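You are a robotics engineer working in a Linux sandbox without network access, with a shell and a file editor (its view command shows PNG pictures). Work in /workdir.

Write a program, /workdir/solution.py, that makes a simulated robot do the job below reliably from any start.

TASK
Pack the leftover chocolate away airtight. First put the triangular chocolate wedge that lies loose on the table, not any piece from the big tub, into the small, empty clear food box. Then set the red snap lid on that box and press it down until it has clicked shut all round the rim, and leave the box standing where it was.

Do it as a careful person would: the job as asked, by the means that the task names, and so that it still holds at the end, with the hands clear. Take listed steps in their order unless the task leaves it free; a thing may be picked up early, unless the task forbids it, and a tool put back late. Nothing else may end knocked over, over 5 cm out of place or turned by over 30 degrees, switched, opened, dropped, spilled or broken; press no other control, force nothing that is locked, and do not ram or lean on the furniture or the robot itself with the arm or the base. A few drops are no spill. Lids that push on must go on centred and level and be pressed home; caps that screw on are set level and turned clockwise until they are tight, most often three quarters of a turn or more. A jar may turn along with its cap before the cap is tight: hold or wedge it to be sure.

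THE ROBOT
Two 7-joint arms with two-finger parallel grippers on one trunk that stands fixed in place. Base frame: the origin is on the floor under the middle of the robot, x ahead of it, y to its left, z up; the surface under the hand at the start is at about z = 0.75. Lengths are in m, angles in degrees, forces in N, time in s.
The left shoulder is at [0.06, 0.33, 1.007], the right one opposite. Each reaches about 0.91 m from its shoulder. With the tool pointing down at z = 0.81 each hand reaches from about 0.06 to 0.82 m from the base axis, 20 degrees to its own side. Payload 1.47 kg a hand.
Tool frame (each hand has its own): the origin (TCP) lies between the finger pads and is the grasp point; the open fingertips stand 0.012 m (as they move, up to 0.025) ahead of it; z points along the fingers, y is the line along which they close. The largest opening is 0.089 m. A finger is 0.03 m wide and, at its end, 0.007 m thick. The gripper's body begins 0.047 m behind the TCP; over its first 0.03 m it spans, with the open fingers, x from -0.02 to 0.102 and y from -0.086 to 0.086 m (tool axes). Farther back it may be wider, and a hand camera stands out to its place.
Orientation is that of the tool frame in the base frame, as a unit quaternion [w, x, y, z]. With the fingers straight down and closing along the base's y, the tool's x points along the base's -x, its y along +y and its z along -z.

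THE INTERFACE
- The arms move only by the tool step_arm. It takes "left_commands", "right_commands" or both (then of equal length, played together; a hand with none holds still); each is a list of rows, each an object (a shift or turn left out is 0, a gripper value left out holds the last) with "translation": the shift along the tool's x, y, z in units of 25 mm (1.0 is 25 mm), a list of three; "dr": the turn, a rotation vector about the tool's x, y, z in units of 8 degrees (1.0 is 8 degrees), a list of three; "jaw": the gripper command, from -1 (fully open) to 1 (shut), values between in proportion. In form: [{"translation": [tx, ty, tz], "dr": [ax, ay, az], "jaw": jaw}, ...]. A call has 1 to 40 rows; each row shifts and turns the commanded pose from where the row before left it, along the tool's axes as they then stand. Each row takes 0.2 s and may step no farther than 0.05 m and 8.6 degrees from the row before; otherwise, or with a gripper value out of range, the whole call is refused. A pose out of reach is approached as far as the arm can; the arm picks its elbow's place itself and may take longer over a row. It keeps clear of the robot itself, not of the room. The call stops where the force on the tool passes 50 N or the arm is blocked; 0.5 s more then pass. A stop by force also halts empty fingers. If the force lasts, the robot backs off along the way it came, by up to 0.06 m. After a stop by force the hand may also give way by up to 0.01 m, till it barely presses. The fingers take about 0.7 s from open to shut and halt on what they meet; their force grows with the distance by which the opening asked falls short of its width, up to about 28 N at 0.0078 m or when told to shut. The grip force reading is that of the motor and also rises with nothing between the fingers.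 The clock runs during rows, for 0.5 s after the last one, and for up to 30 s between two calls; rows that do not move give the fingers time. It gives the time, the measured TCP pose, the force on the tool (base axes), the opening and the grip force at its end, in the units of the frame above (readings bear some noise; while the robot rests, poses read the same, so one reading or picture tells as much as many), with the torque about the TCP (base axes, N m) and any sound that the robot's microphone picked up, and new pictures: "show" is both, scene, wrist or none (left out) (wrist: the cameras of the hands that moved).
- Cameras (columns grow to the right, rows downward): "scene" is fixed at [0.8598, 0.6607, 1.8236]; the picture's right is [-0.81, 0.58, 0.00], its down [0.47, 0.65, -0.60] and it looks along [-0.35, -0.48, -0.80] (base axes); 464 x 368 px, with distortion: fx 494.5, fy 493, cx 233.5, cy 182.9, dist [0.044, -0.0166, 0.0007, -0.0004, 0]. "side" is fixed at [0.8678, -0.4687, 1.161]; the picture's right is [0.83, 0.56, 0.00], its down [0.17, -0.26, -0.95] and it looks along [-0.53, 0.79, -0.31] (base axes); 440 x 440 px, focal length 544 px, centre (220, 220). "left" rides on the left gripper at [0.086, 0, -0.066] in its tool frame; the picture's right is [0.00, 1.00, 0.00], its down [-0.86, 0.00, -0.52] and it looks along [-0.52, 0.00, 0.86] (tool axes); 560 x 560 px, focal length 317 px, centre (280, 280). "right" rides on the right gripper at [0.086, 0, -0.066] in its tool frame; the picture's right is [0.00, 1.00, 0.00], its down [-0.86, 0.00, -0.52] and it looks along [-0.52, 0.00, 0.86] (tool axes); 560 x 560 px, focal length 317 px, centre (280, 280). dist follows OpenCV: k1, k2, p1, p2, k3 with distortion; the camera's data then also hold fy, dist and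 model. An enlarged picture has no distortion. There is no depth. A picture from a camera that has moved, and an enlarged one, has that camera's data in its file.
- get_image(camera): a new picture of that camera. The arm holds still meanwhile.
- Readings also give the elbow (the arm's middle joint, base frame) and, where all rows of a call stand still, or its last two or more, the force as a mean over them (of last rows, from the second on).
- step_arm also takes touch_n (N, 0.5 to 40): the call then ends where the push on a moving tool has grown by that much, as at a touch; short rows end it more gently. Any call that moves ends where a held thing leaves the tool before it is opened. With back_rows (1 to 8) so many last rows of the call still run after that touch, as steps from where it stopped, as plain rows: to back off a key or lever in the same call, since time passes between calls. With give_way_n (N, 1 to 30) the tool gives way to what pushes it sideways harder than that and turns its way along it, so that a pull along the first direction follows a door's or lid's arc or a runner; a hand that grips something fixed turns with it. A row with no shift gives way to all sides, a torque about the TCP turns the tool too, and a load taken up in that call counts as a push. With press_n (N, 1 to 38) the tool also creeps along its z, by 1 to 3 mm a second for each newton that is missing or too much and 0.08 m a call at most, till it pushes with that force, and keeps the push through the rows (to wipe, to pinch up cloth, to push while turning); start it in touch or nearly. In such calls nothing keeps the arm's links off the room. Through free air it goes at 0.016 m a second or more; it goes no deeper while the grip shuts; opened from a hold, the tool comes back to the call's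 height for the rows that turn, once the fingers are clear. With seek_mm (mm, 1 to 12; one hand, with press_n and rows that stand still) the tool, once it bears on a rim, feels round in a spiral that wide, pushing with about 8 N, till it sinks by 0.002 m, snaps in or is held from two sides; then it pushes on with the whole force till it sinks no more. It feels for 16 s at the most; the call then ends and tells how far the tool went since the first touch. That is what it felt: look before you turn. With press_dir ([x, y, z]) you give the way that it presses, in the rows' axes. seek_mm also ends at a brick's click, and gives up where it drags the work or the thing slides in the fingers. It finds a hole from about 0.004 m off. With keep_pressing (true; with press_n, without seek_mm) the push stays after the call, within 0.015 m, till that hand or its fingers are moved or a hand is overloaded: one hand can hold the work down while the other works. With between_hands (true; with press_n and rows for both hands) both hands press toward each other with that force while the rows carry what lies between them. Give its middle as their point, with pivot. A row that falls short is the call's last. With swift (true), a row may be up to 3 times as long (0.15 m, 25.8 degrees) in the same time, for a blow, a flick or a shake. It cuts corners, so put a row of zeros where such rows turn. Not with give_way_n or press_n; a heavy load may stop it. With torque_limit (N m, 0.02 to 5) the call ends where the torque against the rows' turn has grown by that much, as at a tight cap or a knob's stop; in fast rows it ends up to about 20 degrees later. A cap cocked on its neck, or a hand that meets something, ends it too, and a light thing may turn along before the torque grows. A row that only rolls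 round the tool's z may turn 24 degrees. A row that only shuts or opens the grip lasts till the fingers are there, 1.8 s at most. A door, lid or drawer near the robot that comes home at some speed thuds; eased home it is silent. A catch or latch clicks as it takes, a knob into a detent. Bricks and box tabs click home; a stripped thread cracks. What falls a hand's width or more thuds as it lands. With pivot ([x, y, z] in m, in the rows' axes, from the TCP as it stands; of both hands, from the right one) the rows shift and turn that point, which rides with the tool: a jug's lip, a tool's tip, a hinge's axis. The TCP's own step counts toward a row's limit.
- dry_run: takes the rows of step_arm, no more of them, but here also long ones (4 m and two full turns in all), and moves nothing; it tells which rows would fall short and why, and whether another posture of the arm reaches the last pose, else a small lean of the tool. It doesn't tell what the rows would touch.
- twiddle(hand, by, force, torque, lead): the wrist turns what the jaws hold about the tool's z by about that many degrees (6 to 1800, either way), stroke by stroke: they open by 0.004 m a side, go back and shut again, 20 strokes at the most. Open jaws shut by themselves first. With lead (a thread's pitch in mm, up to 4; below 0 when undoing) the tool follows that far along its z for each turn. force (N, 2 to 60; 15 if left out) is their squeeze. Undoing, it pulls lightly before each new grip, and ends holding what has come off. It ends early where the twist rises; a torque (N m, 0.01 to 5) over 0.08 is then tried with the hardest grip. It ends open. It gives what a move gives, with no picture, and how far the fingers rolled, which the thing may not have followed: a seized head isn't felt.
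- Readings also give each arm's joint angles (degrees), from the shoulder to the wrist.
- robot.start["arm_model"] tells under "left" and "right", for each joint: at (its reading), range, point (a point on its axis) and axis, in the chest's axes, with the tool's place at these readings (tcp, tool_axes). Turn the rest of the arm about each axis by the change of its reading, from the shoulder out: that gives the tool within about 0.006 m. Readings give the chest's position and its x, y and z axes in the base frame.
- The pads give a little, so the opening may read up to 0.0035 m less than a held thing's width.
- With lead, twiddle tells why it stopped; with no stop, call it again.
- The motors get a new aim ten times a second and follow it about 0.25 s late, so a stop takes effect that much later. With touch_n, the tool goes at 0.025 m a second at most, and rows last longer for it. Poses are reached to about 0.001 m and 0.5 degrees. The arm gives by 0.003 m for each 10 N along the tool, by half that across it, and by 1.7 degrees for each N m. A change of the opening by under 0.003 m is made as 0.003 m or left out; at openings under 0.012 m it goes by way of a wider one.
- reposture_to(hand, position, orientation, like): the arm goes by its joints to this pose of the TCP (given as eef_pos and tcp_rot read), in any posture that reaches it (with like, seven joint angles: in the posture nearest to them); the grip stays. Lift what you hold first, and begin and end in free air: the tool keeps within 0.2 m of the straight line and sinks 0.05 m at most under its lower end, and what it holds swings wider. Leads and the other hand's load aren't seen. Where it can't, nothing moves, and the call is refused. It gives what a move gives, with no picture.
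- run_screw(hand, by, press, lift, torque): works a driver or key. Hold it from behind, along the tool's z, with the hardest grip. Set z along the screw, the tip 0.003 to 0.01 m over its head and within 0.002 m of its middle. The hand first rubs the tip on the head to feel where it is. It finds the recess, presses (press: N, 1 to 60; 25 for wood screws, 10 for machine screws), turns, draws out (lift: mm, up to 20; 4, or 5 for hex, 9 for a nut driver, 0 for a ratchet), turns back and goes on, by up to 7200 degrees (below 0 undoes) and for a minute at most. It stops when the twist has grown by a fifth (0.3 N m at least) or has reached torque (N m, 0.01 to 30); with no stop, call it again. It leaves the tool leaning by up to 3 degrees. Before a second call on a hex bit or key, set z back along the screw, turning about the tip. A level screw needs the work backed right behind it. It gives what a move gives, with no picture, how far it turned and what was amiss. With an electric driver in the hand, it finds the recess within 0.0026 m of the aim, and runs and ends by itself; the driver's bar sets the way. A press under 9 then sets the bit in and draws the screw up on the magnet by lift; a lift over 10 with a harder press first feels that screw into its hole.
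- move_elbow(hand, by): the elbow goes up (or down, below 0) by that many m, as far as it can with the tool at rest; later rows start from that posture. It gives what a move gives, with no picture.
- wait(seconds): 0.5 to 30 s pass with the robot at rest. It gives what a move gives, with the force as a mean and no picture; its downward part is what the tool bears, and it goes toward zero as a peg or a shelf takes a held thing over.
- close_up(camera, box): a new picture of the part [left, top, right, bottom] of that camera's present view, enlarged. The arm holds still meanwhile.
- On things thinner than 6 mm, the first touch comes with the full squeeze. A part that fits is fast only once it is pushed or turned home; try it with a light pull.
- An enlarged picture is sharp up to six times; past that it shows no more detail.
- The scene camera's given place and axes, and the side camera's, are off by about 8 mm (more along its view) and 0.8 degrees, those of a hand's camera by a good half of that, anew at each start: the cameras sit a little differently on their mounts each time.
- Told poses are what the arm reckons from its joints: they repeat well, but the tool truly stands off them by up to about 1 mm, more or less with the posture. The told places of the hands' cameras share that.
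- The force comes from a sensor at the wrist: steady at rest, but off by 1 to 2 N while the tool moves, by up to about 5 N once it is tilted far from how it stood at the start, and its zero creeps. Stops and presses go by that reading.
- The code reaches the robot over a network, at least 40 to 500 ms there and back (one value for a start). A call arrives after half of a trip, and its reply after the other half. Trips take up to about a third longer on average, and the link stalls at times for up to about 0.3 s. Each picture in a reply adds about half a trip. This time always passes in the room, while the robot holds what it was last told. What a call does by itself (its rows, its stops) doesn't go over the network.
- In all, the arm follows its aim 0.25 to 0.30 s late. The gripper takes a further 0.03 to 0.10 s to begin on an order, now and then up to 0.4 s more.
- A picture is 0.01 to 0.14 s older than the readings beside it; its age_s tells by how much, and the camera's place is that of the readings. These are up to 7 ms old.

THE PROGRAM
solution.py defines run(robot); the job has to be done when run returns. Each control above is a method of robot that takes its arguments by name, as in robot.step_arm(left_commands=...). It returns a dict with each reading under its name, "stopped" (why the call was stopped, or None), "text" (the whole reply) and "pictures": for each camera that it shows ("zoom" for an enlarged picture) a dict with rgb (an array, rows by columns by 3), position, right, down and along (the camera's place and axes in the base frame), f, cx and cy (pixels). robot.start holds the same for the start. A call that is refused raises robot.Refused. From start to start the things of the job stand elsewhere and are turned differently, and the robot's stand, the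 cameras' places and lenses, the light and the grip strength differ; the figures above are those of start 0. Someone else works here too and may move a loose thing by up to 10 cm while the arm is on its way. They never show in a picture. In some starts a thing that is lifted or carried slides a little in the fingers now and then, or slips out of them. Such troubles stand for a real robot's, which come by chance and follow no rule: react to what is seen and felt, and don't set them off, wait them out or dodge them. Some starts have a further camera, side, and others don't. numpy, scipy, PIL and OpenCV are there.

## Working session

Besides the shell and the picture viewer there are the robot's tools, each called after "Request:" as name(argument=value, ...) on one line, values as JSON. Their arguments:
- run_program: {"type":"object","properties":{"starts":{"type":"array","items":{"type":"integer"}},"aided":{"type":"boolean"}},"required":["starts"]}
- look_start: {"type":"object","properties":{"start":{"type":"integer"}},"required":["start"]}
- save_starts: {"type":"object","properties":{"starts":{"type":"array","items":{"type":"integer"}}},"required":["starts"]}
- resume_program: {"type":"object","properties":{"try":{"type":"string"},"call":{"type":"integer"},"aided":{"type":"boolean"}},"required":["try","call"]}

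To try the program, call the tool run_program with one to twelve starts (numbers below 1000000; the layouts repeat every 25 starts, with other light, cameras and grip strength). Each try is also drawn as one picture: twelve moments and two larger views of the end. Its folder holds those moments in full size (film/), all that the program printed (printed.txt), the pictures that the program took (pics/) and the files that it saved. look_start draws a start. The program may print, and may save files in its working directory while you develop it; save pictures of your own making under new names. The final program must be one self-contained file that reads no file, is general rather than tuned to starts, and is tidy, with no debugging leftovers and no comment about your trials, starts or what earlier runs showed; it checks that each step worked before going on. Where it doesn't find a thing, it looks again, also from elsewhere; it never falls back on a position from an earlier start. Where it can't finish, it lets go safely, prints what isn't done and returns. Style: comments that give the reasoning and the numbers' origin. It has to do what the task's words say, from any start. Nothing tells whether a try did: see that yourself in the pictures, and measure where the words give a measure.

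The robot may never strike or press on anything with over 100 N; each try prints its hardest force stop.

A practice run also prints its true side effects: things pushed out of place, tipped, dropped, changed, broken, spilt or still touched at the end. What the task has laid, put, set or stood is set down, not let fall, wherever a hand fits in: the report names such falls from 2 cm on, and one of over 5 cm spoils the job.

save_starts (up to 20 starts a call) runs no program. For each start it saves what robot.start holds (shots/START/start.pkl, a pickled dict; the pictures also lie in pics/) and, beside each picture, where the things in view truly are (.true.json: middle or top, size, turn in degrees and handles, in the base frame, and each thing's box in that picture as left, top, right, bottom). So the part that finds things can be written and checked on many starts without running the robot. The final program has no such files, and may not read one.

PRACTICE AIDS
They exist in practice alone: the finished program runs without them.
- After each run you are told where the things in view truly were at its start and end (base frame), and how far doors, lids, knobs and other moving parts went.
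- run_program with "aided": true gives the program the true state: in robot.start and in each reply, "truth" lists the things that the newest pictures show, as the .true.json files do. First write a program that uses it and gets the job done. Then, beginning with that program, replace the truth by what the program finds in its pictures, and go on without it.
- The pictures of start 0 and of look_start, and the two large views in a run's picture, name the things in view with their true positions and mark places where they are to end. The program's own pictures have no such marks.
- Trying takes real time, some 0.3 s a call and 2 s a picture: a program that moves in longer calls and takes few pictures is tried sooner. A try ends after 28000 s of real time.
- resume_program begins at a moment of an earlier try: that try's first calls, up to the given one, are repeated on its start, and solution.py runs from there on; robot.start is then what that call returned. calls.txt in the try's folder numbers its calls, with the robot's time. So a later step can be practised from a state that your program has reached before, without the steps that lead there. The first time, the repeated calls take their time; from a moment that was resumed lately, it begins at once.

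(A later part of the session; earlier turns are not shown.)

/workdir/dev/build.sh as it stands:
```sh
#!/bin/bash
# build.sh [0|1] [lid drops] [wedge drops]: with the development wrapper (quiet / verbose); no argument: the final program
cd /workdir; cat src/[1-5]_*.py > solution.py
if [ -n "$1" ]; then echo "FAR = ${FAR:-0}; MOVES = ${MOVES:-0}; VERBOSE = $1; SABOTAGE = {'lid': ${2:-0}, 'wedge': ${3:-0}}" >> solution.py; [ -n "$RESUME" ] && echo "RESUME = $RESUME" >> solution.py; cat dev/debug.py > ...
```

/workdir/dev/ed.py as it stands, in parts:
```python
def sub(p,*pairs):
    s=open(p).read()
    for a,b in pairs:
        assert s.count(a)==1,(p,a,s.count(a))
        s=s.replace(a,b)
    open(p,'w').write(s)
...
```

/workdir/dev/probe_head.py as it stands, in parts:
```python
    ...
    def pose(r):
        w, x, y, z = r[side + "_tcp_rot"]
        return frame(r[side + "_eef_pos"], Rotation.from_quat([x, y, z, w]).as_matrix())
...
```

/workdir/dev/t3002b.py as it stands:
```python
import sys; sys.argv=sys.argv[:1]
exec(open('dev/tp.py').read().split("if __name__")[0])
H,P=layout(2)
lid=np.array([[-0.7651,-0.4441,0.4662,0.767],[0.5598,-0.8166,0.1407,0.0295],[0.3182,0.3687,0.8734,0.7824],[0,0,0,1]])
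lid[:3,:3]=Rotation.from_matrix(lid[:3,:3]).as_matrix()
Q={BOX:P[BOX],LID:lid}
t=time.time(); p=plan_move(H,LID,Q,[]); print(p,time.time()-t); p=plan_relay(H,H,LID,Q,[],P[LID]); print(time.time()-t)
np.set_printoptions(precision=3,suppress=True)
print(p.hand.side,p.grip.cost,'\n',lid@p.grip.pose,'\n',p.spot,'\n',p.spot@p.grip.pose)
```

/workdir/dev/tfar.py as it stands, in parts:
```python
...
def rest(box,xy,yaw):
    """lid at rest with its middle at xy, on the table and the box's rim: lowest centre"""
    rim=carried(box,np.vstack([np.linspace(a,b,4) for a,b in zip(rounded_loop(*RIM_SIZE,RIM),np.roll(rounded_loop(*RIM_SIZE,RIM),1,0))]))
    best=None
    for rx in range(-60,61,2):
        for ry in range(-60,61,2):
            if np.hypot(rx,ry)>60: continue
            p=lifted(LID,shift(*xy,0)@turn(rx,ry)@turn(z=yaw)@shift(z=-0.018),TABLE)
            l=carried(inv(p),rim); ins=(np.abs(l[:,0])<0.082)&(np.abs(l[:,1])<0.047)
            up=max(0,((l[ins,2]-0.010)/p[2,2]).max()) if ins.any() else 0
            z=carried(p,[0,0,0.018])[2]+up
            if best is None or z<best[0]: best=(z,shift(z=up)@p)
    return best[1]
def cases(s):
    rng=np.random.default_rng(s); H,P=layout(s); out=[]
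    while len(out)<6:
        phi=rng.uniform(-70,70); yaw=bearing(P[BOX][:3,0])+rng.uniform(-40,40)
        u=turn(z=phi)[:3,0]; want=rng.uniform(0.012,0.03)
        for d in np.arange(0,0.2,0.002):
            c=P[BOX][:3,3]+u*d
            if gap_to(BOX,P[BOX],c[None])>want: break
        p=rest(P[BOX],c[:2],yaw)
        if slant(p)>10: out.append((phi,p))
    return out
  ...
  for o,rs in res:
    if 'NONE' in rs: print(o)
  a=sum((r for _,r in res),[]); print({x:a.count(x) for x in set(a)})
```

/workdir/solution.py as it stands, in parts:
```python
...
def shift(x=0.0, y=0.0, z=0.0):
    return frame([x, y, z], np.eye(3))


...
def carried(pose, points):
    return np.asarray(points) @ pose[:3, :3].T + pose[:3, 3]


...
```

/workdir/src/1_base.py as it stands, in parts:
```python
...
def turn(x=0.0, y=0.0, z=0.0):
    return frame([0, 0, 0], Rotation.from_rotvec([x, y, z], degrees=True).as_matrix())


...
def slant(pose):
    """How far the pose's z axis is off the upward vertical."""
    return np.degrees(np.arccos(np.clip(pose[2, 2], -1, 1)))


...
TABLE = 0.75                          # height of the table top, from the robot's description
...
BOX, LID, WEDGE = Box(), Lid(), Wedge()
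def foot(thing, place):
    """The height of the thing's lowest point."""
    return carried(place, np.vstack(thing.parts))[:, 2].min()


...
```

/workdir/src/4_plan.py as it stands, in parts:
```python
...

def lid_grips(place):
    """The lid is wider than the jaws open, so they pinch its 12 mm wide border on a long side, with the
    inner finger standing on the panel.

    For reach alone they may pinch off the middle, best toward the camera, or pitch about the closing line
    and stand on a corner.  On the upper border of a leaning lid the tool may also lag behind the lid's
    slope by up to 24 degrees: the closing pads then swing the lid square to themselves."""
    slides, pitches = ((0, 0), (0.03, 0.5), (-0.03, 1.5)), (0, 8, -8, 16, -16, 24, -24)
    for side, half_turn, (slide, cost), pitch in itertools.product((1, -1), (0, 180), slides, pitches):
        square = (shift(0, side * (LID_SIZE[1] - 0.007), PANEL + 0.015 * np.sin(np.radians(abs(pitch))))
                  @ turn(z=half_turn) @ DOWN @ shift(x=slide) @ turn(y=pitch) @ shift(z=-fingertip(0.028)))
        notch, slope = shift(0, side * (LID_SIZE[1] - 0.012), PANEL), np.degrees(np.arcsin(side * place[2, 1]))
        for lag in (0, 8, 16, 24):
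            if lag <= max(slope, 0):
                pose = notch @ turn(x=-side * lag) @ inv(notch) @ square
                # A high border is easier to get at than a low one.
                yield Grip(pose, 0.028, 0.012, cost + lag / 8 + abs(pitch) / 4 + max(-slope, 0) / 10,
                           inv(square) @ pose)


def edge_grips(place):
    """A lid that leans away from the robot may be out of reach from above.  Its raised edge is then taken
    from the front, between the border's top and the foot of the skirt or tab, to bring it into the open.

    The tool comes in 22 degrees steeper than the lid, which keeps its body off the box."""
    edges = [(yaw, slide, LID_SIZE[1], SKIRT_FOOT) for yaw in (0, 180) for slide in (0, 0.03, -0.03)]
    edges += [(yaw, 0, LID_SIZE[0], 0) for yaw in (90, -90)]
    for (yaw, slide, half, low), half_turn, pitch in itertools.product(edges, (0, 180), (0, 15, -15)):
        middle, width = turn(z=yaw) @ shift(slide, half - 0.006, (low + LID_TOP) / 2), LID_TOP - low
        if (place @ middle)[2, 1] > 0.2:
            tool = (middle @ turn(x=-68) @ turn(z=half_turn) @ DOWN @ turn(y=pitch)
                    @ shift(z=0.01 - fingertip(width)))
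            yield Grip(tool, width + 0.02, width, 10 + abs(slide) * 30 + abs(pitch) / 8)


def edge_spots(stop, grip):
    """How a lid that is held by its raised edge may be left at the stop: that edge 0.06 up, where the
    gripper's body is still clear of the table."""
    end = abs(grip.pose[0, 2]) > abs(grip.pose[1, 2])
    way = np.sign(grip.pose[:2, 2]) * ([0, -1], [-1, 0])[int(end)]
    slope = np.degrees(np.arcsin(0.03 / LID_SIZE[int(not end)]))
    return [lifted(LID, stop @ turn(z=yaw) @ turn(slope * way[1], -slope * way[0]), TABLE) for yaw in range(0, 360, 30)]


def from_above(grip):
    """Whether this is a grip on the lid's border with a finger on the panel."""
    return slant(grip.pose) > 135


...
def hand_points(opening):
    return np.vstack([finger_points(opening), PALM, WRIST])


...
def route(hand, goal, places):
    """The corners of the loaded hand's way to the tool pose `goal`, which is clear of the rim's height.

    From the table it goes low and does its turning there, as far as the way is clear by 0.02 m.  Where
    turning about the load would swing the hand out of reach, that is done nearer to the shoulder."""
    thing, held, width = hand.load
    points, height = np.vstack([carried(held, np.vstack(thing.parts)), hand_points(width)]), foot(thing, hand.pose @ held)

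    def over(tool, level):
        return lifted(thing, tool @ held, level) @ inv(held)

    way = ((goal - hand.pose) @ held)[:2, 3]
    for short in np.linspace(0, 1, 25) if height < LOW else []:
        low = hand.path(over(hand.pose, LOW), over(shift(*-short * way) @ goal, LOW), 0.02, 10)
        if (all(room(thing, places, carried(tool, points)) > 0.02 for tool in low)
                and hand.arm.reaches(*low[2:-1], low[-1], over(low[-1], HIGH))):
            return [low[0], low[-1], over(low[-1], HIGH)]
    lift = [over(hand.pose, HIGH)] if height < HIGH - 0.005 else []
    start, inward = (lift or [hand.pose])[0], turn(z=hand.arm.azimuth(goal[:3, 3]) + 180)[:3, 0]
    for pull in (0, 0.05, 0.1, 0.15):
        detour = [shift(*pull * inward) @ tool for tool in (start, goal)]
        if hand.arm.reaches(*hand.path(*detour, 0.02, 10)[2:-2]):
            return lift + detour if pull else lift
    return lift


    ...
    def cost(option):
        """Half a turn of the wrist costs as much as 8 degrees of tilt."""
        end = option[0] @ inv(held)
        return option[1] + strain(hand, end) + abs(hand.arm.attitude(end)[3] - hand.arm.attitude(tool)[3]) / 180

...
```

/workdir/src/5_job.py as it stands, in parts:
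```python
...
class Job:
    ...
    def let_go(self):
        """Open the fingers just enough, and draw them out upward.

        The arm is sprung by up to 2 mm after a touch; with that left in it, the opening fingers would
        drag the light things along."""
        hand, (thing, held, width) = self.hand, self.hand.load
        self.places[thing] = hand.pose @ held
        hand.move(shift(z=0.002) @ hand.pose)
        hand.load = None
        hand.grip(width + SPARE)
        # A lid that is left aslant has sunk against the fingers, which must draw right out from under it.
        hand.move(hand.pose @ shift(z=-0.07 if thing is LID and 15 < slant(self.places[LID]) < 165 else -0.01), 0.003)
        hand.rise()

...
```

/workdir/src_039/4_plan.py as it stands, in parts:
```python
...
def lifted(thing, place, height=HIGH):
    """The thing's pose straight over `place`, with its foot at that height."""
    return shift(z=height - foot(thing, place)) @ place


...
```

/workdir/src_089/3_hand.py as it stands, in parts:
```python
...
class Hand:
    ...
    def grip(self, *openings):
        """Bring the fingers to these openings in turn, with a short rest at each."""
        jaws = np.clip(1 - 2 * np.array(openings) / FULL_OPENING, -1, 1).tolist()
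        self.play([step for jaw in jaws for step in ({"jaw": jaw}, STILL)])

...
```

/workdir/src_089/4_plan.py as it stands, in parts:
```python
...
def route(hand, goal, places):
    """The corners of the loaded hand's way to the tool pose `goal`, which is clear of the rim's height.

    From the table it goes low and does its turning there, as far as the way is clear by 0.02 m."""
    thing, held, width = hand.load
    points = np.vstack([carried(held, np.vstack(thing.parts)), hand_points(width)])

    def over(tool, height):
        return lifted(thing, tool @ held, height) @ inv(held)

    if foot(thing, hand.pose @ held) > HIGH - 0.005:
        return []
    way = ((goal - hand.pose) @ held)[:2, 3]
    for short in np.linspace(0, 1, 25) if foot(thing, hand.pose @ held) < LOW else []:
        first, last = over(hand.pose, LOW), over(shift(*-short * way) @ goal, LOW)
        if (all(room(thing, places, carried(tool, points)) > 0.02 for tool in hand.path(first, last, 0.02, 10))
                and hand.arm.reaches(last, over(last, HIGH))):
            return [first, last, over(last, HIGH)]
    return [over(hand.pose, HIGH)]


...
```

```bash
cd /workdir && export OMP_NUM_THREADS=1 OPENBLAS_NUM_THREADS=1 && python - <<'EOF'
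s=open('dev/tfar.py').read()
s=s.replace("want=rng.uniform(0.012,0.03)","want=rng.uniform(0.018,0.034)").replace("while len(out)<6:","while len(out)<(12 if P[BOX][0,3]>0.6 else 0):").replace("if slant(p)>10: out.append((phi,p))","if 10<slant(p)<53 and foot(LID,p)<TABLE+0.002: out.append((phi,p))").replace('far.pkl','far2.pkl').replace("range(-60,61,2)","range(-54,55,2)").replace(">60: continue",">55: continue")
s=s.replace("    if 'NONE' in rs: print(o)","    if 'NONE' in rs: print(' |'.join(x for i,x in enumerate(o.split(' |')) if i==0 or 'NONE' in x))")
open('dev/tfar.py','w').write(s)
EOF
time timeout 575 python dev/tfar.py
```

```text
 8 box 0.73 0.25 | -44 r46 p 1 NONE
10 box 0.64 0.19 |  21 r48 p 1 NONE
17 box 0.62 0.20 | -21 r48 p 0 NONE
{'NONE': 3, 'S': 47, 'D': 70}
real	3m43.227s
user	6m32.461s
sys	0m0.257s
```

```bash
cd /workdir && export OMP_NUM_THREADS=1 OPENBLAS_NUM_THREADS=1 && cat > /tmp/e.py <<'EOF'
exec(open('dev/ed.py').read())
s=open('src/4_plan.py').read()
a=s.index('def edge_spots(stop, grip):'); b=s.index('def from_above(grip):')
s=s[:a]+'''def edge_spots(stop, grip):
    """How a lid that is held by its edge may be left at the stop: with that edge raised by 25 degrees,
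    which keeps the gripper's body clear of the table."""
    hinge = np.cross([0, 0, grip.pose[2, 1]], grip.pose[:3, 1])
    return [lifted(LID, stop @ turn(z=yaw) @ turn(*25 * hinge / norm(hinge)), TABLE) for yaw in range(0, 360, 30)]


'''+s[b:]
open('src/4_plan.py','w').write(s)
sub('src/5_job.py',('15 < slant(self.places[LID]) < 165','slant(self.places[LID]) > 15'))
EOF
python /tmp/e.py; python dev/t3002b.py; FAR=1 dev/build.sh 0
```

```text
None 2.025228500366211
4.23429799079895
right 12.775 
 [[ 0.678 -0.599  0.427  0.727]
 [-0.723 -0.436  0.536  0.006]
 [-0.134 -0.672 -0.729  0.835]
 [ 0.     0.     0.     1.   ]] 
 [[-0.866 -0.453  0.211  0.691]
 [ 0.5   -0.785  0.366 -0.125]
 [ 0.     0.423  0.906  0.761]
 [ 0.     0.     0.     1.   ]] 
 [[ 0.748 -0.366  0.554  0.641]
 [-0.636 -0.633  0.441 -0.144]
 [ 0.189 -0.682 -0.706  0.807]
 [ 0.     0.     0.     1.   ]]
```

Request:
run_program(starts=[2035,4002,4003,4008,4018,4016], aided=true)

```text
start 2035: the program ran to its end; ended at 285 s after 123 calls; force stops 0; side effects: none; picture: runs/094_start2035/film.png
truly, at the start (base frame, m): chocolate wedge middle [0.628, 0.391, 0.761], turned 103.0 degrees; food box middle [0.639, 0.188, 0.78], turned -109.0 degrees; lid middle [0.6, -0.011, 0.768], turned -90.0 degrees
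truly, at the end (base frame, m): chocolate wedge middle [0.642, 0.197, 0.765], turned 144.0 degrees; food box middle [0.643, 0.187, 0.78], turned -109.0 degrees
truly, parts that move: gas knob turns from 0 (shut) to 170 (open) degrees: 0 at the start, 0 to 0 on the way, 0 at the end; cartridge lever slides from 0 (shut) to 34 (open) mm: 34 at the start, 34 to 34 on the way, 34 at the end; cartridge cover turns from 0 (shut) to 100 (open) degrees: -0 at the start, -0 to -0 on the way, -0 at the end
  far drop
   FELL rel [-0.019  0.07 ] z 0.79 yaw 8 tilt 44 box [0.639, 0.188] -109.0
Done: the wedge is in the box and the lid has clicked shut.
end t=284.7 pictures 28 lid [0.643, 0.187, 0.809] -109.0

start 4002: the program ran to its end; ended at 292 s after 133 calls; force stops 0; side effects: none; picture: runs/094_start4002/film.png
truly, at the start (base frame, m): chocolate wedge middle [0.568, 0.103, 0.761], turned 140.0 degrees; food box middle [0.699, 0.049, 0.78], turned 118.0 degrees
truly, at the end (base frame, m): chocolate wedge middle [0.694, 0.054, 0.765], turned -169.0 degrees; food box middle [0.702, 0.049, 0.78], turned 117.0 degrees
truly, parts that move: cartridge lever slides from 0 (shut) to 34 (open) mm: 34 at the start, 34 to 34 on the way, 34 at the end; gas knob turns from 0 (shut) to 170 (open) degrees: 0 at the start, 0 to 0 on the way, 0 at the end; cartridge cover turns from 0 (shut) to 100 (open) degrees: -0 at the start, -0 to -0 on the way, -0 at the end
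  far drop
   FELL rel [-0.05  -0.068] z 0.789 yaw -13 tilt 42 box [0.699, 0.049] 118.0
Done: the wedge is in the box and the lid has clicked shut.
end t=291.6 pictures 31 lid [0.702, 0.049, 0.809] -63.0

start 4003: the program ran to its end; ended at 310 s after 141 calls; force stops 0; side effects: none; picture: runs/094_start4003/film.png
truly, at the start (base frame, m): chocolate wedge middle [0.715, 0.282, 0.761], turned 116.0 degrees; food box middle [0.707, -0.056, 0.78], turned -82.0 degrees; lid middle [0.544, -0.2, 0.768], turned -90.0 degrees
truly, at the end (base frame, m): chocolate wedge middle [0.696, -0.046, 0.765], turned 163.0 degrees; food box middle [0.708, -0.055, 0.78], turned -82.0 degrees
truly, parts that move: cartridge lever slides from 0 (shut) to 34 (open) mm: 34 at the start, 34 to 34 on the way, 34 at the end; gas knob turns from 0 (shut) to 170 (open) degrees: 0 at the start, 0 to 0 on the way, 0 at the end; cartridge cover turns from 0 (shut) to 100 (open) degrees: -0 at the start, -0 to -0 on the way, -0 at the end
  far drop
   FELL rel [-0.015  0.066] z 0.792 yaw 7 tilt 47 box [0.707, -0.056] -82.0
  SETBACK t=202.3 v22 the right hand fell short
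Done: the wedge is in the box and the lid has clicked shut.
end t=309.6 pictures 33 lid [0.708, -0.055, 0.809] -82.0

start 4008: the program ran to its end; ended at 249 s after 110 calls; force stops 0; side effects: none; picture: runs/094_start4008/film.png
truly, at the start (base frame, m): chocolate wedge middle [0.525, 0.477, 0.761], turned -11.0 degrees; food box middle [0.734, 0.251, 0.78], turned -82.0 degrees; lid middle [0.65, -0.098, 0.768], turned -90.0 degrees
truly, at the end (base frame, m): chocolate wedge middle [0.748, 0.241, 0.765], turned -5.0 degrees; food box middle [0.739, 0.249, 0.78], turned -80.0 degrees
truly, parts that move: gas knob turns from 0 (shut) to 170 (open) degrees: 0 at the start, 0 to 0 on the way, 0 at the end; cartridge lever slides from 0 (shut) to 34 (open) mm: 34 at the start, 34 to 34 on the way, 34 at the end; cartridge cover turns from 0 (shut) to 100 (open) degrees: -0 at the start, -0 to -0 on the way, -0 at the end
  far drop
   FELL rel [-0.037  0.054] z 0.805 yaw -21 tilt 34 box [0.734, 0.251] -82.0
Done: the wedge is in the box and the lid has clicked shut.
end t=249.2 pictures 28 lid [0.739, 0.249, 0.809] -80.0

start 4018: the program ran to its end; ended at 217 s after 103 calls; force stops 0; side effects: none; picture: runs/094_start4018/film.png
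truly, at the start (base frame, m): chocolate wedge middle [0.556, -0.022, 0.761], turned 44.0 degrees; food box middle [0.677, 0.092, 0.78], turned 100.0 degrees; lid middle [0.537, -0.2, 0.768], turned -90.0 degrees
truly, at the end (base frame, m): chocolate wedge middle [0.69, 0.083, 0.765], turned -5.0 degrees; food box middle [0.681, 0.091, 0.78], turned 101.0 degrees
truly, parts that move: cartridge lever slides from 0 (shut) to 34 (open) mm: 34 at the start, 34 to 34 on the way, 34 at the end; gas knob turns from 0 (shut) to 170 (open) degrees: 0 at the start, 0 to 0 on the way, 0 at the end
  far drop
   FELL rel [ 0.036 -0.027] z 0.815 yaw -7 tilt 14 box [0.677, 0.092] 100.0
Done: the wedge is in the box and the lid has clicked shut.
end t=216.8 pictures 24 lid [0.681, 0.091, 0.809] -79.0

start 4016: the program ran to its end; ended at 229 s after 121 calls; force stops 0; side effects: none; picture: runs/094_start4016/film.png
truly, at the start (base frame, m): chocolate wedge middle [0.765, 0.42, 0.761], turned -65.0 degrees; food box middle [0.667, 0.127, 0.78], turned -163.0 degrees; lid middle [0.65, -0.102, 0.768], turned -90.0 degrees
truly, at the end (base frame, m): chocolate wedge middle [0.663, 0.115, 0.765], turned -89.0 degrees; food box middle [0.67, 0.124, 0.78], turned -164.0 degrees
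truly, parts that move: gas knob turns from 0 (shut) to 170 (open) degrees: 0 at the start, 0 to 0 on the way, 0 at the end; cartridge lever slides from 0 (shut) to 34 (open) mm: 34 at the start, 34 to 34 on the way, 34 at the end; cartridge cover turns from 0 (shut) to 100 (open) degrees: -0 at the start, -0 to -0 on the way, -0 at the end
  far drop
   FELL rel [0.046 0.035] z 0.813 yaw 13 tilt 17 box [0.667, 0.127] -163.0
  SETBACK t=137.8 v17 the grip on the lid is wrong
Done: the wedge is in the box and the lid has clicked shut.
end t=228.9 pictures 28 lid [0.67, 0.124, 0.809] -164.0
```

```bash
cd /workdir && grep -B16 -A8 "fell short" runs/094_start4003/log.txt | cut -c1-150 | sed 's/  */ /g'; grep -c "relay True" runs/094_*/log.txt; grep -h "TRUTH" runs/094_*/log.txt | cut -c1-100
```

```text
 feel True t=181.2 z 0.8058 short 7.6 F [0.0, -0.5, 2.0] w 0.0196
let_go t=181.2 right
 mv 2 d [-0.9 -0.7 1.8] off [-0.9 -0.7 -0.2] [-0.22 0.13 0.01] at [ 0.553 -0.1748 0.8076] w 0.0196 Fz 0.5 t 182.3
 mv 2 d [0.1 0. 0.1] off [-0.8 -0.7 -0.1] [-0.13 0.07 0.03] at [ 0.5531 -0.1748 0.8077] w 0.0312 Fz 0.8 t 183.6
 mv 25 d [-40.3 -24. 50.7] off [ 0.1 0.2 -0.2] [-0.13 0.07 0.03] at [ 0.5128 -0.1988 0.8584] w 0.0312 Fz 0.9 t 189.3
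 mv 3 d [ 0. -0.1 21.6] off [ 0.1 0.1 -0.2] [-0.13 0.07 0.03] at [ 0.5128 -0.1989 0.88 ] w 0.0312 Fz 0.8 t 190.6
 mv 15 d [34.9 33.2 90.6] off [ 0. -0.2 -0.9] [-0.13 0.52 0.04] at [ 0.5477 -0.1657 0.9706] w 0.0312 Fz 0.7 t 194.4
 v21 locate lid seen 1.00 sup 1.00 col 1.00 at [ 0.5891 -0.1541 0.7514] yaw 121.7 tilt 0.8 err [-0.7 2. 1.7] 0.7 truetilt 0
take t=194.4 right lid
 plan right cost 0.0 tool tilt 0 at [0. 0.042 0.049] relay False
 mv 2 d [-8.7 -4.8 -6.4] off [ 0.2 0. -0.7] [-0.12 0.24 0.31] at [ 0.539 -0.1705 0.9642] w 0.0312 Fz 0.8 t 196.7
 v22 locate lid seen 1.00 sup 1.00 col 1.00 at [ 0.5888 -0.154 0.7517] yaw 121.7 tilt 0.6 err [-1. 2.1 2. ] 0.7 truetilt 0
 plan right cost 0.0 tool tilt 0 at [0. 0.042 0.049] relay False
 mv 2 d [0.1 0.1 0. ] off [ 0.3 0.1 -0.7] [-0.08 0.27 0.07] at [ 0.5391 -0.1704 0.9642] w 0.0284 Fz 0.6 t 198.9
 mv 15 d [ 8.2 -3.9 -49.6] off [-6.8 1.2 33.8] [ 0.63 -9.81 32.17] at [ 0.5473 -0.1743 0.9146] w 0.0284 Fz 0.2 t 201.4
 mv 7 d [-0.5 -0.9 0.4] off [-6.6 3.7 69.3] [ 1.34 -19.91 64.28] at [ 0.5468 -0.1752 0.915 ] w 0.0284 Fz 0.3 t 202.3
 SETBACK t=202.3 v22 the right hand fell short
 mv 7 d [ -99.9 -161.7 66.7] off [ 54.8 -163.2 15.3] [ 1.21 -20. 63.81] at [ 0.4469 -0.3369 0.9817] w 0.0284 Fz 0.2 t 204.5
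 mv 13 d [189.5 328.6 -85.2] off [0.2 0.7 0. ] [0.35 0.29 0.1 ] at [ 0.5397 -0.171 0.9649] w 0.0284 Fz 0.4 t 212.4
 v23 locate lid seen 1.00 sup 1.00 col 1.00 at [ 0.5887 -0.1543 0.7514] yaw 121.7 tilt 0.5 err [-1.1 1.7 1.7] 0.7 truetilt 0
take t=212.4 right lid
 plan right cost 0.0 tool tilt 0 at [0. 0.042 0.049] relay False
 mv 2 d [-1.3 -1.2 -1.3] off [ 0.3 -0.5 -0.4] [ 0.1 -0.23 0.07] at [ 0.5384 -0.1722 0.9636] w 0.0284 Fz 0.5 t 214.6
 v24 locate lid seen 1.00 sup 1.00 col 1.00 at [ 0.5887 -0.1539 0.7515] yaw 121.7 tilt 0.5 err [-1.2 2.2 1.8] 0.7 truetilt 0
 plan right cost 0.0 tool tilt 0 at [0. 0.042 0.049] relay False
runs/094_start2035/log.txt:2
runs/094_start4002/log.txt:2
runs/094_start4003/log.txt:2
runs/094_start4008/log.txt:0
runs/094_start4016/log.txt:0
runs/094_start4018/log.txt:0
   TRUTH t=164.3 lid [0.632, 0.078, 0.812] -150.0 -> [0.672, 0.109, 0.848] -163.0 tilt 10
   TRUTH t=145.4 lid [0.698, 0.133, 0.815] -87.0 -> [0.695, 0.095, 0.848] -80.0 tilt 10
```

```bash
cd /workdir && cat > /tmp/e.py <<'EOF'
exec(open('dev/ed.py').read())
sub('src/4_plan.py',('''    points, height = np.vstack([carried(held, np.vstack(thing.parts)), hand_points(width)]), foot(thing, hand.pose @ held)
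''','''    points = np.vstack([carried(held, np.vstack(thing.parts)), hand_points(width)])
    height = foot(thing, hand.pose @ held)
'''),
('''    for pull in (0, 0.05, 0.1, 0.15):
''','''    for pull in (0, 0.05, 0.1, 0.15):
        # The ends are known to be within reach, though perhaps only just.
'''),
('''        if (place @ middle)[2, 1] > 0.2:
''','''        if slope_of(place @ middle) > 12:
            # The pads lap the edge by 0.016; such a grip is the last choice, hence its cost.
'''),
('''np.degrees(np.arcsin(side * place[2, 1]))''','''side * slope_of(place)'''),
('''def lid_grips(place):''','''def slope_of(pose):
    """How steeply the pose's y axis rises."""
    return np.degrees(np.arcsin(np.clip(pose[2, 1], -1, 1)))


def lid_grips(place):'''))
EOF
python /tmp/e.py; dev/build.sh; diff final_071.py solution.py | grep '^>' | cut -c3-; awk 'length>120' solution.py; cat dev/st.py | head -5; python dev/st.py 2>&1 | tail -3
```

```text
    """The least level distance of those points that are low enough to meet the box or the lid.

    Points that are all within the box have room up to its 5 mm wide rim."""
    gaps = norm(np.maximum(beyond, 0), axis=1) - radius
    return max(gaps.min(initial=1.0), -0.005 - gaps.max(initial=-1.0) if thing is BOX else -1.0)
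def slope_of(pose):
    """How steeply the pose's y axis rises."""
    return np.degrees(np.arcsin(np.clip(pose[2, 1], -1, 1)))


        notch, slope = shift(0, side * (LID_SIZE[1] - 0.012), PANEL), side * slope_of(place)
def edge_grips(place):
    """A lid that leans away from the robot may be out of reach from above.  Its raised edge is then taken
    from the front, between the border's top and the foot of the skirt or tab, to bring it into the open.

    The tool comes in 22 degrees steeper than the lid, which keeps its body off the box."""
    edges = [(yaw, slide, LID_SIZE[1], SKIRT_FOOT) for yaw in (0, 180) for slide in (0, 0.03, -0.03)]
    edges += [(yaw, 0, LID_SIZE[0], 0) for yaw in (90, -90)]
    for (yaw, slide, half, low), half_turn, pitch in itertools.product(edges, (0, 180), (0, 15, -15)):
        middle, width = turn(z=yaw) @ shift(slide, half - 0.006, (low + LID_TOP) / 2), LID_TOP - low
        if slope_of(place @ middle) > 12:
            # The pads lap the edge by 0.016; such a grip is the last choice, hence its cost.
            tool = (middle @ turn(x=-68) @ turn(z=half_turn) @ DOWN @ turn(y=pitch)
                    @ shift(z=0.01 - fingertip(width)))
            yield Grip(tool, width + 0.02, width, 10 + abs(slide) * 30 + abs(pitch) / 8)


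def edge_spots(stop, grip):
    """How a lid that is held by its edge may be left at the stop: with that edge raised by 25 degrees,
    which keeps the gripper's body clear of the table."""
    hinge = np.cross([0, 0, grip.pose[2, 1]], grip.pose[:3, 1])
    return [lifted(LID, stop @ turn(z=yaw) @ turn(*25 * hinge / norm(hinge)), TABLE) for yaw in range(0, 360, 30)]


def from_above(grip):
    """Whether this is a grip on the lid's border with a finger on the panel."""
    return slant(grip.pose) > 135


    From the table it goes low and does its turning there, as far as the way is clear by 0.02 m.  Where
    turning about the load would swing the hand out of reach, that is done nearer to the shoulder."""
    height = foot(thing, hand.pose @ held)
    def over(tool, level):
        return lifted(thing, tool @ held, level) @ inv(held)
    for short in np.linspace(0, 1, 25) if height < LOW else []:
        low = hand.path(over(hand.pose, LOW), over(shift(*-short * way) @ goal, LOW), 0.02, 10)
        if (all(room(thing, places, carried(tool, points)) > 0.02 for tool in low)
                and hand.arm.reaches(*low[2:-1], low[-1], over(low[-1], HIGH))):
            return [low[0], low[-1], over(low[-1], HIGH)]
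    lift = [over(hand.pose, HIGH)] if height < HIGH - 0.005 else []
    start, inward = (lift or [hand.pose])[0], turn(z=hand.arm.azimuth(goal[:3, 3]) + 180)[:3, 0]
    for pull in (0, 0.05, 0.1, 0.15):
        # The ends are known to be within reach, though perhaps only just.
        detour = [shift(*pull * inward) @ tool for tool in (start, goal)]
        if hand.arm.reaches(*hand.path(*detour, 0.02, 10)[2:-2]):
            return lift + detour if pull else lift
    return lift
        parts = [carried(tool, points) for points in (finger_points(opening), PALM, WRIST)]
        return min(room(thing, places, points) if points[:, 2].min() > TABLE + 0.001 else 0 for points in parts)
    grips = list(tab_grips() if over else lid_grips(place) if thing is LID else wedge_grips(place))
    if thing is LID and not over and stop is not None:
        grips += edge_grips(place)
            ways = ([stop] if thing is WEDGE else tab_spots(stop, grip) if over else
                    [stop, stop @ turn(z=180)] if from_above(grip) else edge_spots(stop, grip))
        by_border = thing is LID and from_above(grip)
        # A lid that is left aslant has sunk against the fingers, which must draw right out from under it.
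        hand.move(hand.pose @ shift(z=-0.07 if thing is LID and slant(self.places[LID]) > 15 else -0.01), 0.003)
        if not self.clicked():
            # A lid that is only dabbed at may catch short of home, and a creeping arm dabs, as it moves in
            # jerks.  So the fingers draw back and push through in one stroke of 0.055 m/s.  The arm gives
            # by 0.003 m for each 10 N, which keeps that push to some 30 N.
            drawn, through = shift(z=0.012) @ tool, shift(z=-0.01) @ tool
            hand.play([row(hand.pose, drawn), STILL, *hand.rows(drawn, through, 0.012, 1), STILL])
import re,numpy as np
L=open('/tmp/a.txt').read()+open('/tmp/b.txt').read()
for k in 'blw':
    g=np.array([[float(x) for x in m] for m in re.findall(rf'\| {k}v (\d\.\d\d) (\d\.\d\d) (\d\.\d\d)',L)])
    b=np.array([[float(x) for x in m] for m in re.findall(rf'\| {k}[v ] [^\[|]*\[(\d\.\d\d) (\d\.\d\d)',L)])
  false [[1.0, 1.0], [0.93, 0.96], [0.78, 0.98], [0.77, 0.99], [0.75, 0.99], [0.74, 0.98]]
w 68 sup [0.68 0.73 0.74 0.74 0.77 0.8  0.8  0.83] col [0.74 0.76 0.87 0.89 0.9  0.9  0.91 0.91]
  false [[0.69, 0.96], [0.68, 0.89], [0.67, 0.98], [0.66, 0.97], [0.66, 0.99], [0.64, 0.97]]
```

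```bash
cd /workdir && cat > /tmp/e.py <<'EOF'
exec(open('dev/ed.py').read())
sub('src/4_plan.py',('''        # The ends are known to be within reach, though perhaps only just.
        detour = [shift(*pull * inward) @ tool for tool in (start, goal)]
''','''        detour = [shift(*pull * inward) @ tool for tool in (start, goal)]
        # The way's ends are not tested: they are within reach, though perhaps only just.
'''))
EOF
python /tmp/e.py; dev/build.sh; python - <<'EOF'
import ast,builtins,symtable
s=open('solution.py').read(); t=ast.parse(s)
defs={n.name for n in ast.walk(t) if isinstance(n,(ast.FunctionDef,ast.ClassDef))}
top={x.id for n in t.body if isinstance(n,ast.Assign) for tg in n.targets for x in ast.walk(tg) if isinstance(x,ast.Name)}
used={n.id for n in ast.walk(t) if isinstance(n,ast.Name) and isinstance(n.ctx,ast.Load)}|{n.attr for n in ast.walk(t) if isinstance(n,ast.Attribute)}
print('unused',(defs|top)-used-{'__init__','run'})
g={}; exec(s,g)
def walk(st):
    for sym in st.get_symbols():
        if sym.is_global() and sym.is_referenced() and sym.get_name() not in g and not hasattr(builtins,sym.get_name()): print('undefined',sym.get_name())
    for c in st.get_children(): walk(c)
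walk(symtable.symtable(s,'s','exec')); print(len(s.splitlines()), 'open(' in s, 'truth' in s)
EOF
cp solution.py final_095.py; rm -rf src_095; cp -r src src_095
```

```text
unused set()
undefined roll
1443 False False
```

Request:
run_program(starts=[3008,3009,3010,3011,3012,3013,3014,3015])

```text
start 3008: the program ran to its end; ended at 343 s after 167 calls; force stops 0; side effects: none; picture: runs/095_start3008/film.png
truly, at the start (base frame, m): chocolate wedge middle [0.525, 0.477, 0.761], turned -11.0 degrees; food box middle [0.734, 0.251, 0.78], turned -82.0 degrees; lid middle [0.65, -0.098, 0.768], turned -90.0 degrees
truly, at the end (base frame, m): chocolate wedge middle [0.75, 0.251, 0.765], turned -8.0 degrees; food box middle [0.741, 0.257, 0.78], turned -82.0 degrees
truly, parts that move: gas knob turns from 0 (shut) to 170 (open) degrees: 0 at the start, 0 to 0 on the way, 0 at the end; cartridge lever slides from 0 (shut) to 34 (open) mm: 34 at the start, 34 to 34 on the way, 34 at the end; cartridge cover turns from 0 (shut) to 100 (open) degrees: -0 at the start, -0 to -0 on the way, -0 at the end
Setback: the lid slipped out of the fingers.
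Setback: the lid slipped out of the fingers.
Setback: the lid slipped out of the fingers.
Setback: the lid slipped out of the fingers.
Setback: the lid slipped out of the fingers.
Done: the wedge is in the box and the lid has clicked shut.

start 3009: the program ran to its end; ended at 215 s after 97 calls; force stops 0; side effects: none; picture: runs/095_start3009/film.png
truly, at the start (base frame, m): chocolate wedge middle [0.541, 0.339, 0.761], turned -146.0 degrees; food box middle [0.609, 0.161, 0.78], turned -89.0 degrees; lid middle [0.65, -0.159, 0.768], turned -90.0 degrees
truly, at the end (base frame, m): chocolate wedge middle [0.608, 0.169, 0.765], turned 166.0 degrees; food box middle [0.613, 0.16, 0.78], turned -89.0 degrees
Done: the wedge is in the box and the lid has clicked shut.

start 3010: the program ran to its end; ended at 175 s after 88 calls; force stops 0; side effects: none; picture: runs/095_start3010/film.png
truly, at the start (base frame, m): chocolate wedge middle [0.627, 0.391, 0.761], turned 103.0 degrees; food box middle [0.639, 0.188, 0.78], turned -109.0 degrees; lid middle [0.6, -0.011, 0.768], turned -90.0 degrees
truly, at the end (base frame, m): chocolate wedge middle [0.642, 0.197, 0.765], turned 146.0 degrees; food box middle [0.644, 0.188, 0.78], turned -109.0 degrees
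truly, parts that move: gas knob turns from 0 (shut) to 170 (open) degrees: 0 at the start, 0 to 0 on the way, 0 at the end
Done: the wedge is in the box and the lid has clicked shut.

start 3011: the program ran to its end; ended at 204 s after 89 calls; force stops 0; side effects: none; picture: runs/095_start3011/film.png
truly, at the start (base frame, m): chocolate wedge middle [0.506, 0.294, 0.761], turned -120.0 degrees; food box middle [0.655, 0.255, 0.78], turned 50.0 degrees; lid middle [0.641, -0.15, 0.768], turned -90.0 degrees
truly, at the end (base frame, m): chocolate wedge middle [0.658, 0.243, 0.765], turned -56.0 degrees; food box middle [0.658, 0.255, 0.78], turned 50.0 degrees
truly, parts that move: kitchen scale tare button slides from 0 (shut) to 2 (open) mm: -0 at the start, -0 to -0 on the way, -0 at the end
Done: the wedge is in the box and the lid has clicked shut.

start 3012: the program ran to its end; ended at 208 s after 94 calls; force stops 0; side effects: none; picture: runs/095_start3012/film.png
truly, at the start (base frame, m): chocolate wedge middle [0.603, 0.267, 0.761], turned -103.0 degrees; food box middle [0.451, 0.043, 0.78], turned 92.0 degrees; lid middle [0.55, -0.14, 0.768], turned -90.0 degrees
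truly, at the end (base frame, m): chocolate wedge middle [0.459, 0.038, 0.765], turned -13.0 degrees; food box middle [0.451, 0.046, 0.78], turned 92.0 degrees
truly, parts that move: kitchen scale tare button slides from 0 (shut) to 2 (open) mm: -0 at the start, -0 to -0 on the way, -0 at the end; cartridge lever slides from 0 (shut) to 34 (open) mm: 34 at the start, 34 to 34 on the way, 34 at the end
Done: the wedge is in the box and the lid has clicked shut.

start 3013: the program ran to its end; ended at 198 s after 105 calls; force stops 0; side effects: none; picture: runs/095_start3013/film.png
truly, at the start (base frame, m): chocolate wedge middle [0.448, 0.031, 0.761], turned -97.0 degrees; food box middle [0.46, 0.285, 0.78], turned 11.0 degrees; lid middle [0.55, -0.129, 0.768], turned -90.0 degrees
truly, at the end (base frame, m): chocolate wedge middle [0.458, 0.275, 0.765], turned -95.0 degrees; food box middle [0.464, 0.284, 0.78], turned 10.0 degrees; lid middle [0.464, 0.284, 0.809], turned 11.0 degrees
truly, parts that move: kitchen scale tare button slides from 0 (shut) to 2 (open) mm: -0 at the start, -0 to -0 on the way, -0 at the end; gas knob turns from 0 (shut) to 170 (open) degrees: 0 at the start, 0 to 0 on the way, 0 at the end; cartridge lever slides from 0 (shut) to 34 (open) mm: 34 at the start, 34 to 34 on the way, 34 at the end
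Setback: the lid slipped out of the fingers.
Done: the wedge is in the box and the lid has clicked shut.

start 3014: the program ran to its end; ended at 191 s after 94 calls; force stops 0; side effects: none; picture: runs/095_start3014/film.png
truly, at the start (base frame, m): chocolate wedge middle [0.631, 0.071, 0.761], turned -144.0 degrees; food box middle [0.491, 0.033, 0.78], turned -104.0 degrees; lid middle [0.532, -0.2, 0.768], turned -90.0 degrees
truly, at the end (base frame, m): chocolate wedge middle [0.49, 0.046, 0.765], turned 150.0 degrees; food box middle [0.492, 0.035, 0.78], turned -104.0 degrees
truly, parts that move: kitchen scale tare button slides from 0 (shut) to 2 (open) mm: -0 at the start, -0 to -0 on the way, -0 at the end
Done: the wedge is in the box and the lid has clicked shut.

start 3015: the program ran to its end; ended at 260 s after 135 calls; force stops 0; side effects: none; picture: runs/095_start3015/film.png
truly, at the start (base frame, m): chocolate wedge middle [0.551, 0.317, 0.761], turned -168.0 degrees; food box middle [0.532, 0.214, 0.78], turned -176.0 degrees; lid middle [0.6, -0.037, 0.768], turned -90.0 degrees
truly, at the end (base frame, m): chocolate wedge middle [0.522, 0.214, 0.765], turned 116.0 degrees; food box middle [0.537, 0.213, 0.78], turned -176.0 degrees; lid middle [0.537, 0.213, 0.809], turned 4.0 degrees
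truly, parts that move: cartridge lever slides from 0 (shut) to 34 (open) mm: 34 at the start, 34 to 34 on the way, 34 at the end
Setback: the lid slipped out of the fingers.
Setback: the lid slipped out of the fingers.
Setback: the lid slipped out of the fingers.
Done: the wedge is in the box and the lid has clicked shut.
```

Request:
run_program(starts=[3016,3017,3018,3019,3020,3021,3022,3023])

```text
start 3016: the program ran to its end; ended at 183 s after 88 calls; force stops 0; side effects: none; picture: runs/096_start3016/film.png
truly, at the start (base frame, m): chocolate wedge middle [0.765, 0.42, 0.761], turned -65.0 degrees; food box middle [0.667, 0.127, 0.78], turned -163.0 degrees; lid middle [0.65, -0.102, 0.768], turned -90.0 degrees
truly, at the end (base frame, m): chocolate wedge middle [0.662, 0.116, 0.765], turned -87.0 degrees; food box middle [0.669, 0.126, 0.78], turned -163.0 degrees
Done: the wedge is in the box and the lid has clicked shut.

start 3017: the program ran to its end; ended at 248 s after 121 calls; force stops 0; side effects: none; picture: runs/096_start3017/film.png
truly, at the start (base frame, m): chocolate wedge middle [0.656, 0.554, 0.761], turned -143.0 degrees; food box middle [0.624, 0.203, 0.78], turned -168.0 degrees; lid middle [0.6, -0.023, 0.768], turned -90.0 degrees
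truly, at the end (base frame, m): chocolate wedge middle [0.619, 0.194, 0.765], turned -104.0 degrees; food box middle [0.627, 0.203, 0.78], turned -169.0 degrees
truly, parts that move: gas knob turns from 0 (shut) to 170 (open) degrees: 0 at the start, 0 to 0 on the way, 0 at the end; cartridge lever slides from 0 (shut) to 34 (open) mm: 34 at the start, 34 to 34 on the way, 34 at the end; cartridge cover turns from 0 (shut) to 100 (open) degrees: -0 at the start, -0 to -0 on the way, -0 at the end
Setback: the lid slipped out of the fingers.
Setback: the lid slipped out of the fingers.
Done: the wedge is in the box and the lid has clicked shut.

start 3018: the program ran to its end; ended at 246 s after 119 calls; force stops 0; side effects: none; picture: runs/096_start3018/film.png
truly, at the start (base frame, m): chocolate wedge middle [0.556, -0.022, 0.761], turned 44.0 degrees; food box middle [0.677, 0.092, 0.78], turned 100.0 degrees; lid middle [0.537, -0.2, 0.768], turned -90.0 degrees
truly, at the end (base frame, m): chocolate wedge middle [0.691, 0.084, 0.765], turned -5.0 degrees; food box middle [0.681, 0.091, 0.78], turned 101.0 degrees
truly, parts that move: cartridge lever slides from 0 (shut) to 34 (open) mm: 34 at the start, 34 to 34 on the way, 34 at the end; gas knob turns from 0 (shut) to 170 (open) degrees: 0 at the start, 0 to 0 on the way, 0 at the end
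Setback: the lid slipped out of the fingers.
Setback: the lid slipped out of the fingers.
Done: the wedge is in the box and the lid has clicked shut.

start 3019: the program ran to its end; ended at 190 s after 95 calls; force stops 0; side effects: none; picture: runs/096_start3019/film.png
truly, at the start (base frame, m): chocolate wedge middle [0.573, 0.284, 0.761], turned 80.0 degrees; food box middle [0.549, 0.1, 0.78], turned -136.0 degrees; lid middle [0.6, -0.232, 0.763], turned -90.0 degrees
truly, at the end (base frame, m): chocolate wedge middle [0.556, 0.111, 0.765], turned 119.0 degrees; food box middle [0.552, 0.101, 0.78], turned -136.0 degrees
Done: the wedge is in the box and the lid has clicked shut.

start 3020: the program ran to its end; ended at 219 s after 96 calls; force stops 0; side effects: none; picture: runs/096_start3020/film.png
truly, at the start (base frame, m): chocolate wedge middle [0.662, 0.242, 0.761], turned -85.0 degrees; food box middle [0.506, 0.12, 0.78], turned 54.0 degrees; lid middle [0.55, -0.134, 0.768], turned -90.0 degrees
truly, at the end (base frame, m): chocolate wedge middle [0.508, 0.11, 0.765], turned -51.0 degrees; food box middle [0.508, 0.122, 0.78], turned 54.0 degrees
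truly, parts that move: kitchen scale tare button slides from 0 (shut) to 2 (open) mm: -0 at the start, -0 to -0 on the way, -0 at the end; cartridge lever slides from 0 (shut) to 34 (open) mm: 34 at the start, 34 to 34 on the way, 34 at the end; gas knob turns from 0 (shut) to 170 (open) degrees: 0 at the start, 0 to 0 on the way, 0 at the end; cartridge cover turns from 0 (shut) to 100 (open) degrees: -0 at the start, -0 to -0 on the way, -0 at the end
Done: the wedge is in the box and the lid has clicked shut.

start 3021: the program ran to its end; ended at 170 s after 87 calls; force stops 0; side effects: none; picture: runs/096_start3021/film.png
truly, at the start (base frame, m): chocolate wedge middle [0.62, 0.355, 0.761], turned -177.0 degrees; food box middle [0.571, 0.185, 0.78], turned 120.0 degrees; lid middle [0.6, -0.097, 0.768], turned -90.0 degrees
truly, at the end (base frame, m): chocolate wedge middle [0.567, 0.189, 0.765], turned -166.0 degrees; food box middle [0.575, 0.184, 0.78], turned 119.0 degrees
truly, parts that move: gas knob turns from 0 (shut) to 170 (open) degrees: 0 at the start, 0 to 0 on the way, 0 at the end
Done: the wedge is in the box and the lid has clicked shut.

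start 3022: the program ran to its end; ended at 180 s after 87 calls; force stops 0; side effects: none; picture: runs/096_start3022/film.png
truly, at the start (base frame, m): chocolate wedge middle [0.6, 0.326, 0.761], turned 153.0 degrees; food box middle [0.623, 0.161, 0.78], turned 158.0 degrees; lid middle [0.65, -0.096, 0.768], turned -90.0 degrees
truly, at the end (base frame, m): chocolate wedge middle [0.616, 0.16, 0.765], turned -127.0 degrees; food box middle [0.627, 0.161, 0.78], turned 158.0 degrees
Done: the wedge is in the box and the lid has clicked shut.

start 3023: the program ran to its end; ended at 236 s after 110 calls; force stops 0; side effects: none; picture: runs/096_start3023/film.png
truly, at the start (base frame, m): chocolate wedge middle [0.606, 0.293, 0.761], turned 144.0 degrees; food box middle [0.531, 0.038, 0.78], turned -11.0 degrees; lid middle [0.427, -0.2, 0.768], turned -90.0 degrees
truly, at the end (base frame, m): chocolate wedge middle [0.543, 0.044, 0.765], turned 64.0 degrees; food box middle [0.533, 0.04, 0.78], turned -11.0 degrees
truly, parts that move: kitchen scale tare button slides from 0 (shut) to 2 (open) mm: -0 at the start, -0 to -0 on the way, -0 at the end; cartridge lever slides from 0 (shut) to 34 (open) mm: 34 at the start, 34 to 34 on the way, 34 at the end; gas knob turns from 0 (shut) to 170 (open) degrees: 0 at the start, 0 to 0 on the way, 0 at the end; cartridge cover turns from 0 (shut) to 100 (open) degrees: -0 at the start, -0 to -0 on the way, -0 at the end
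Setback: the lid slipped out of the fingers.
Done: the wedge is in the box and the lid has clicked shut.
```

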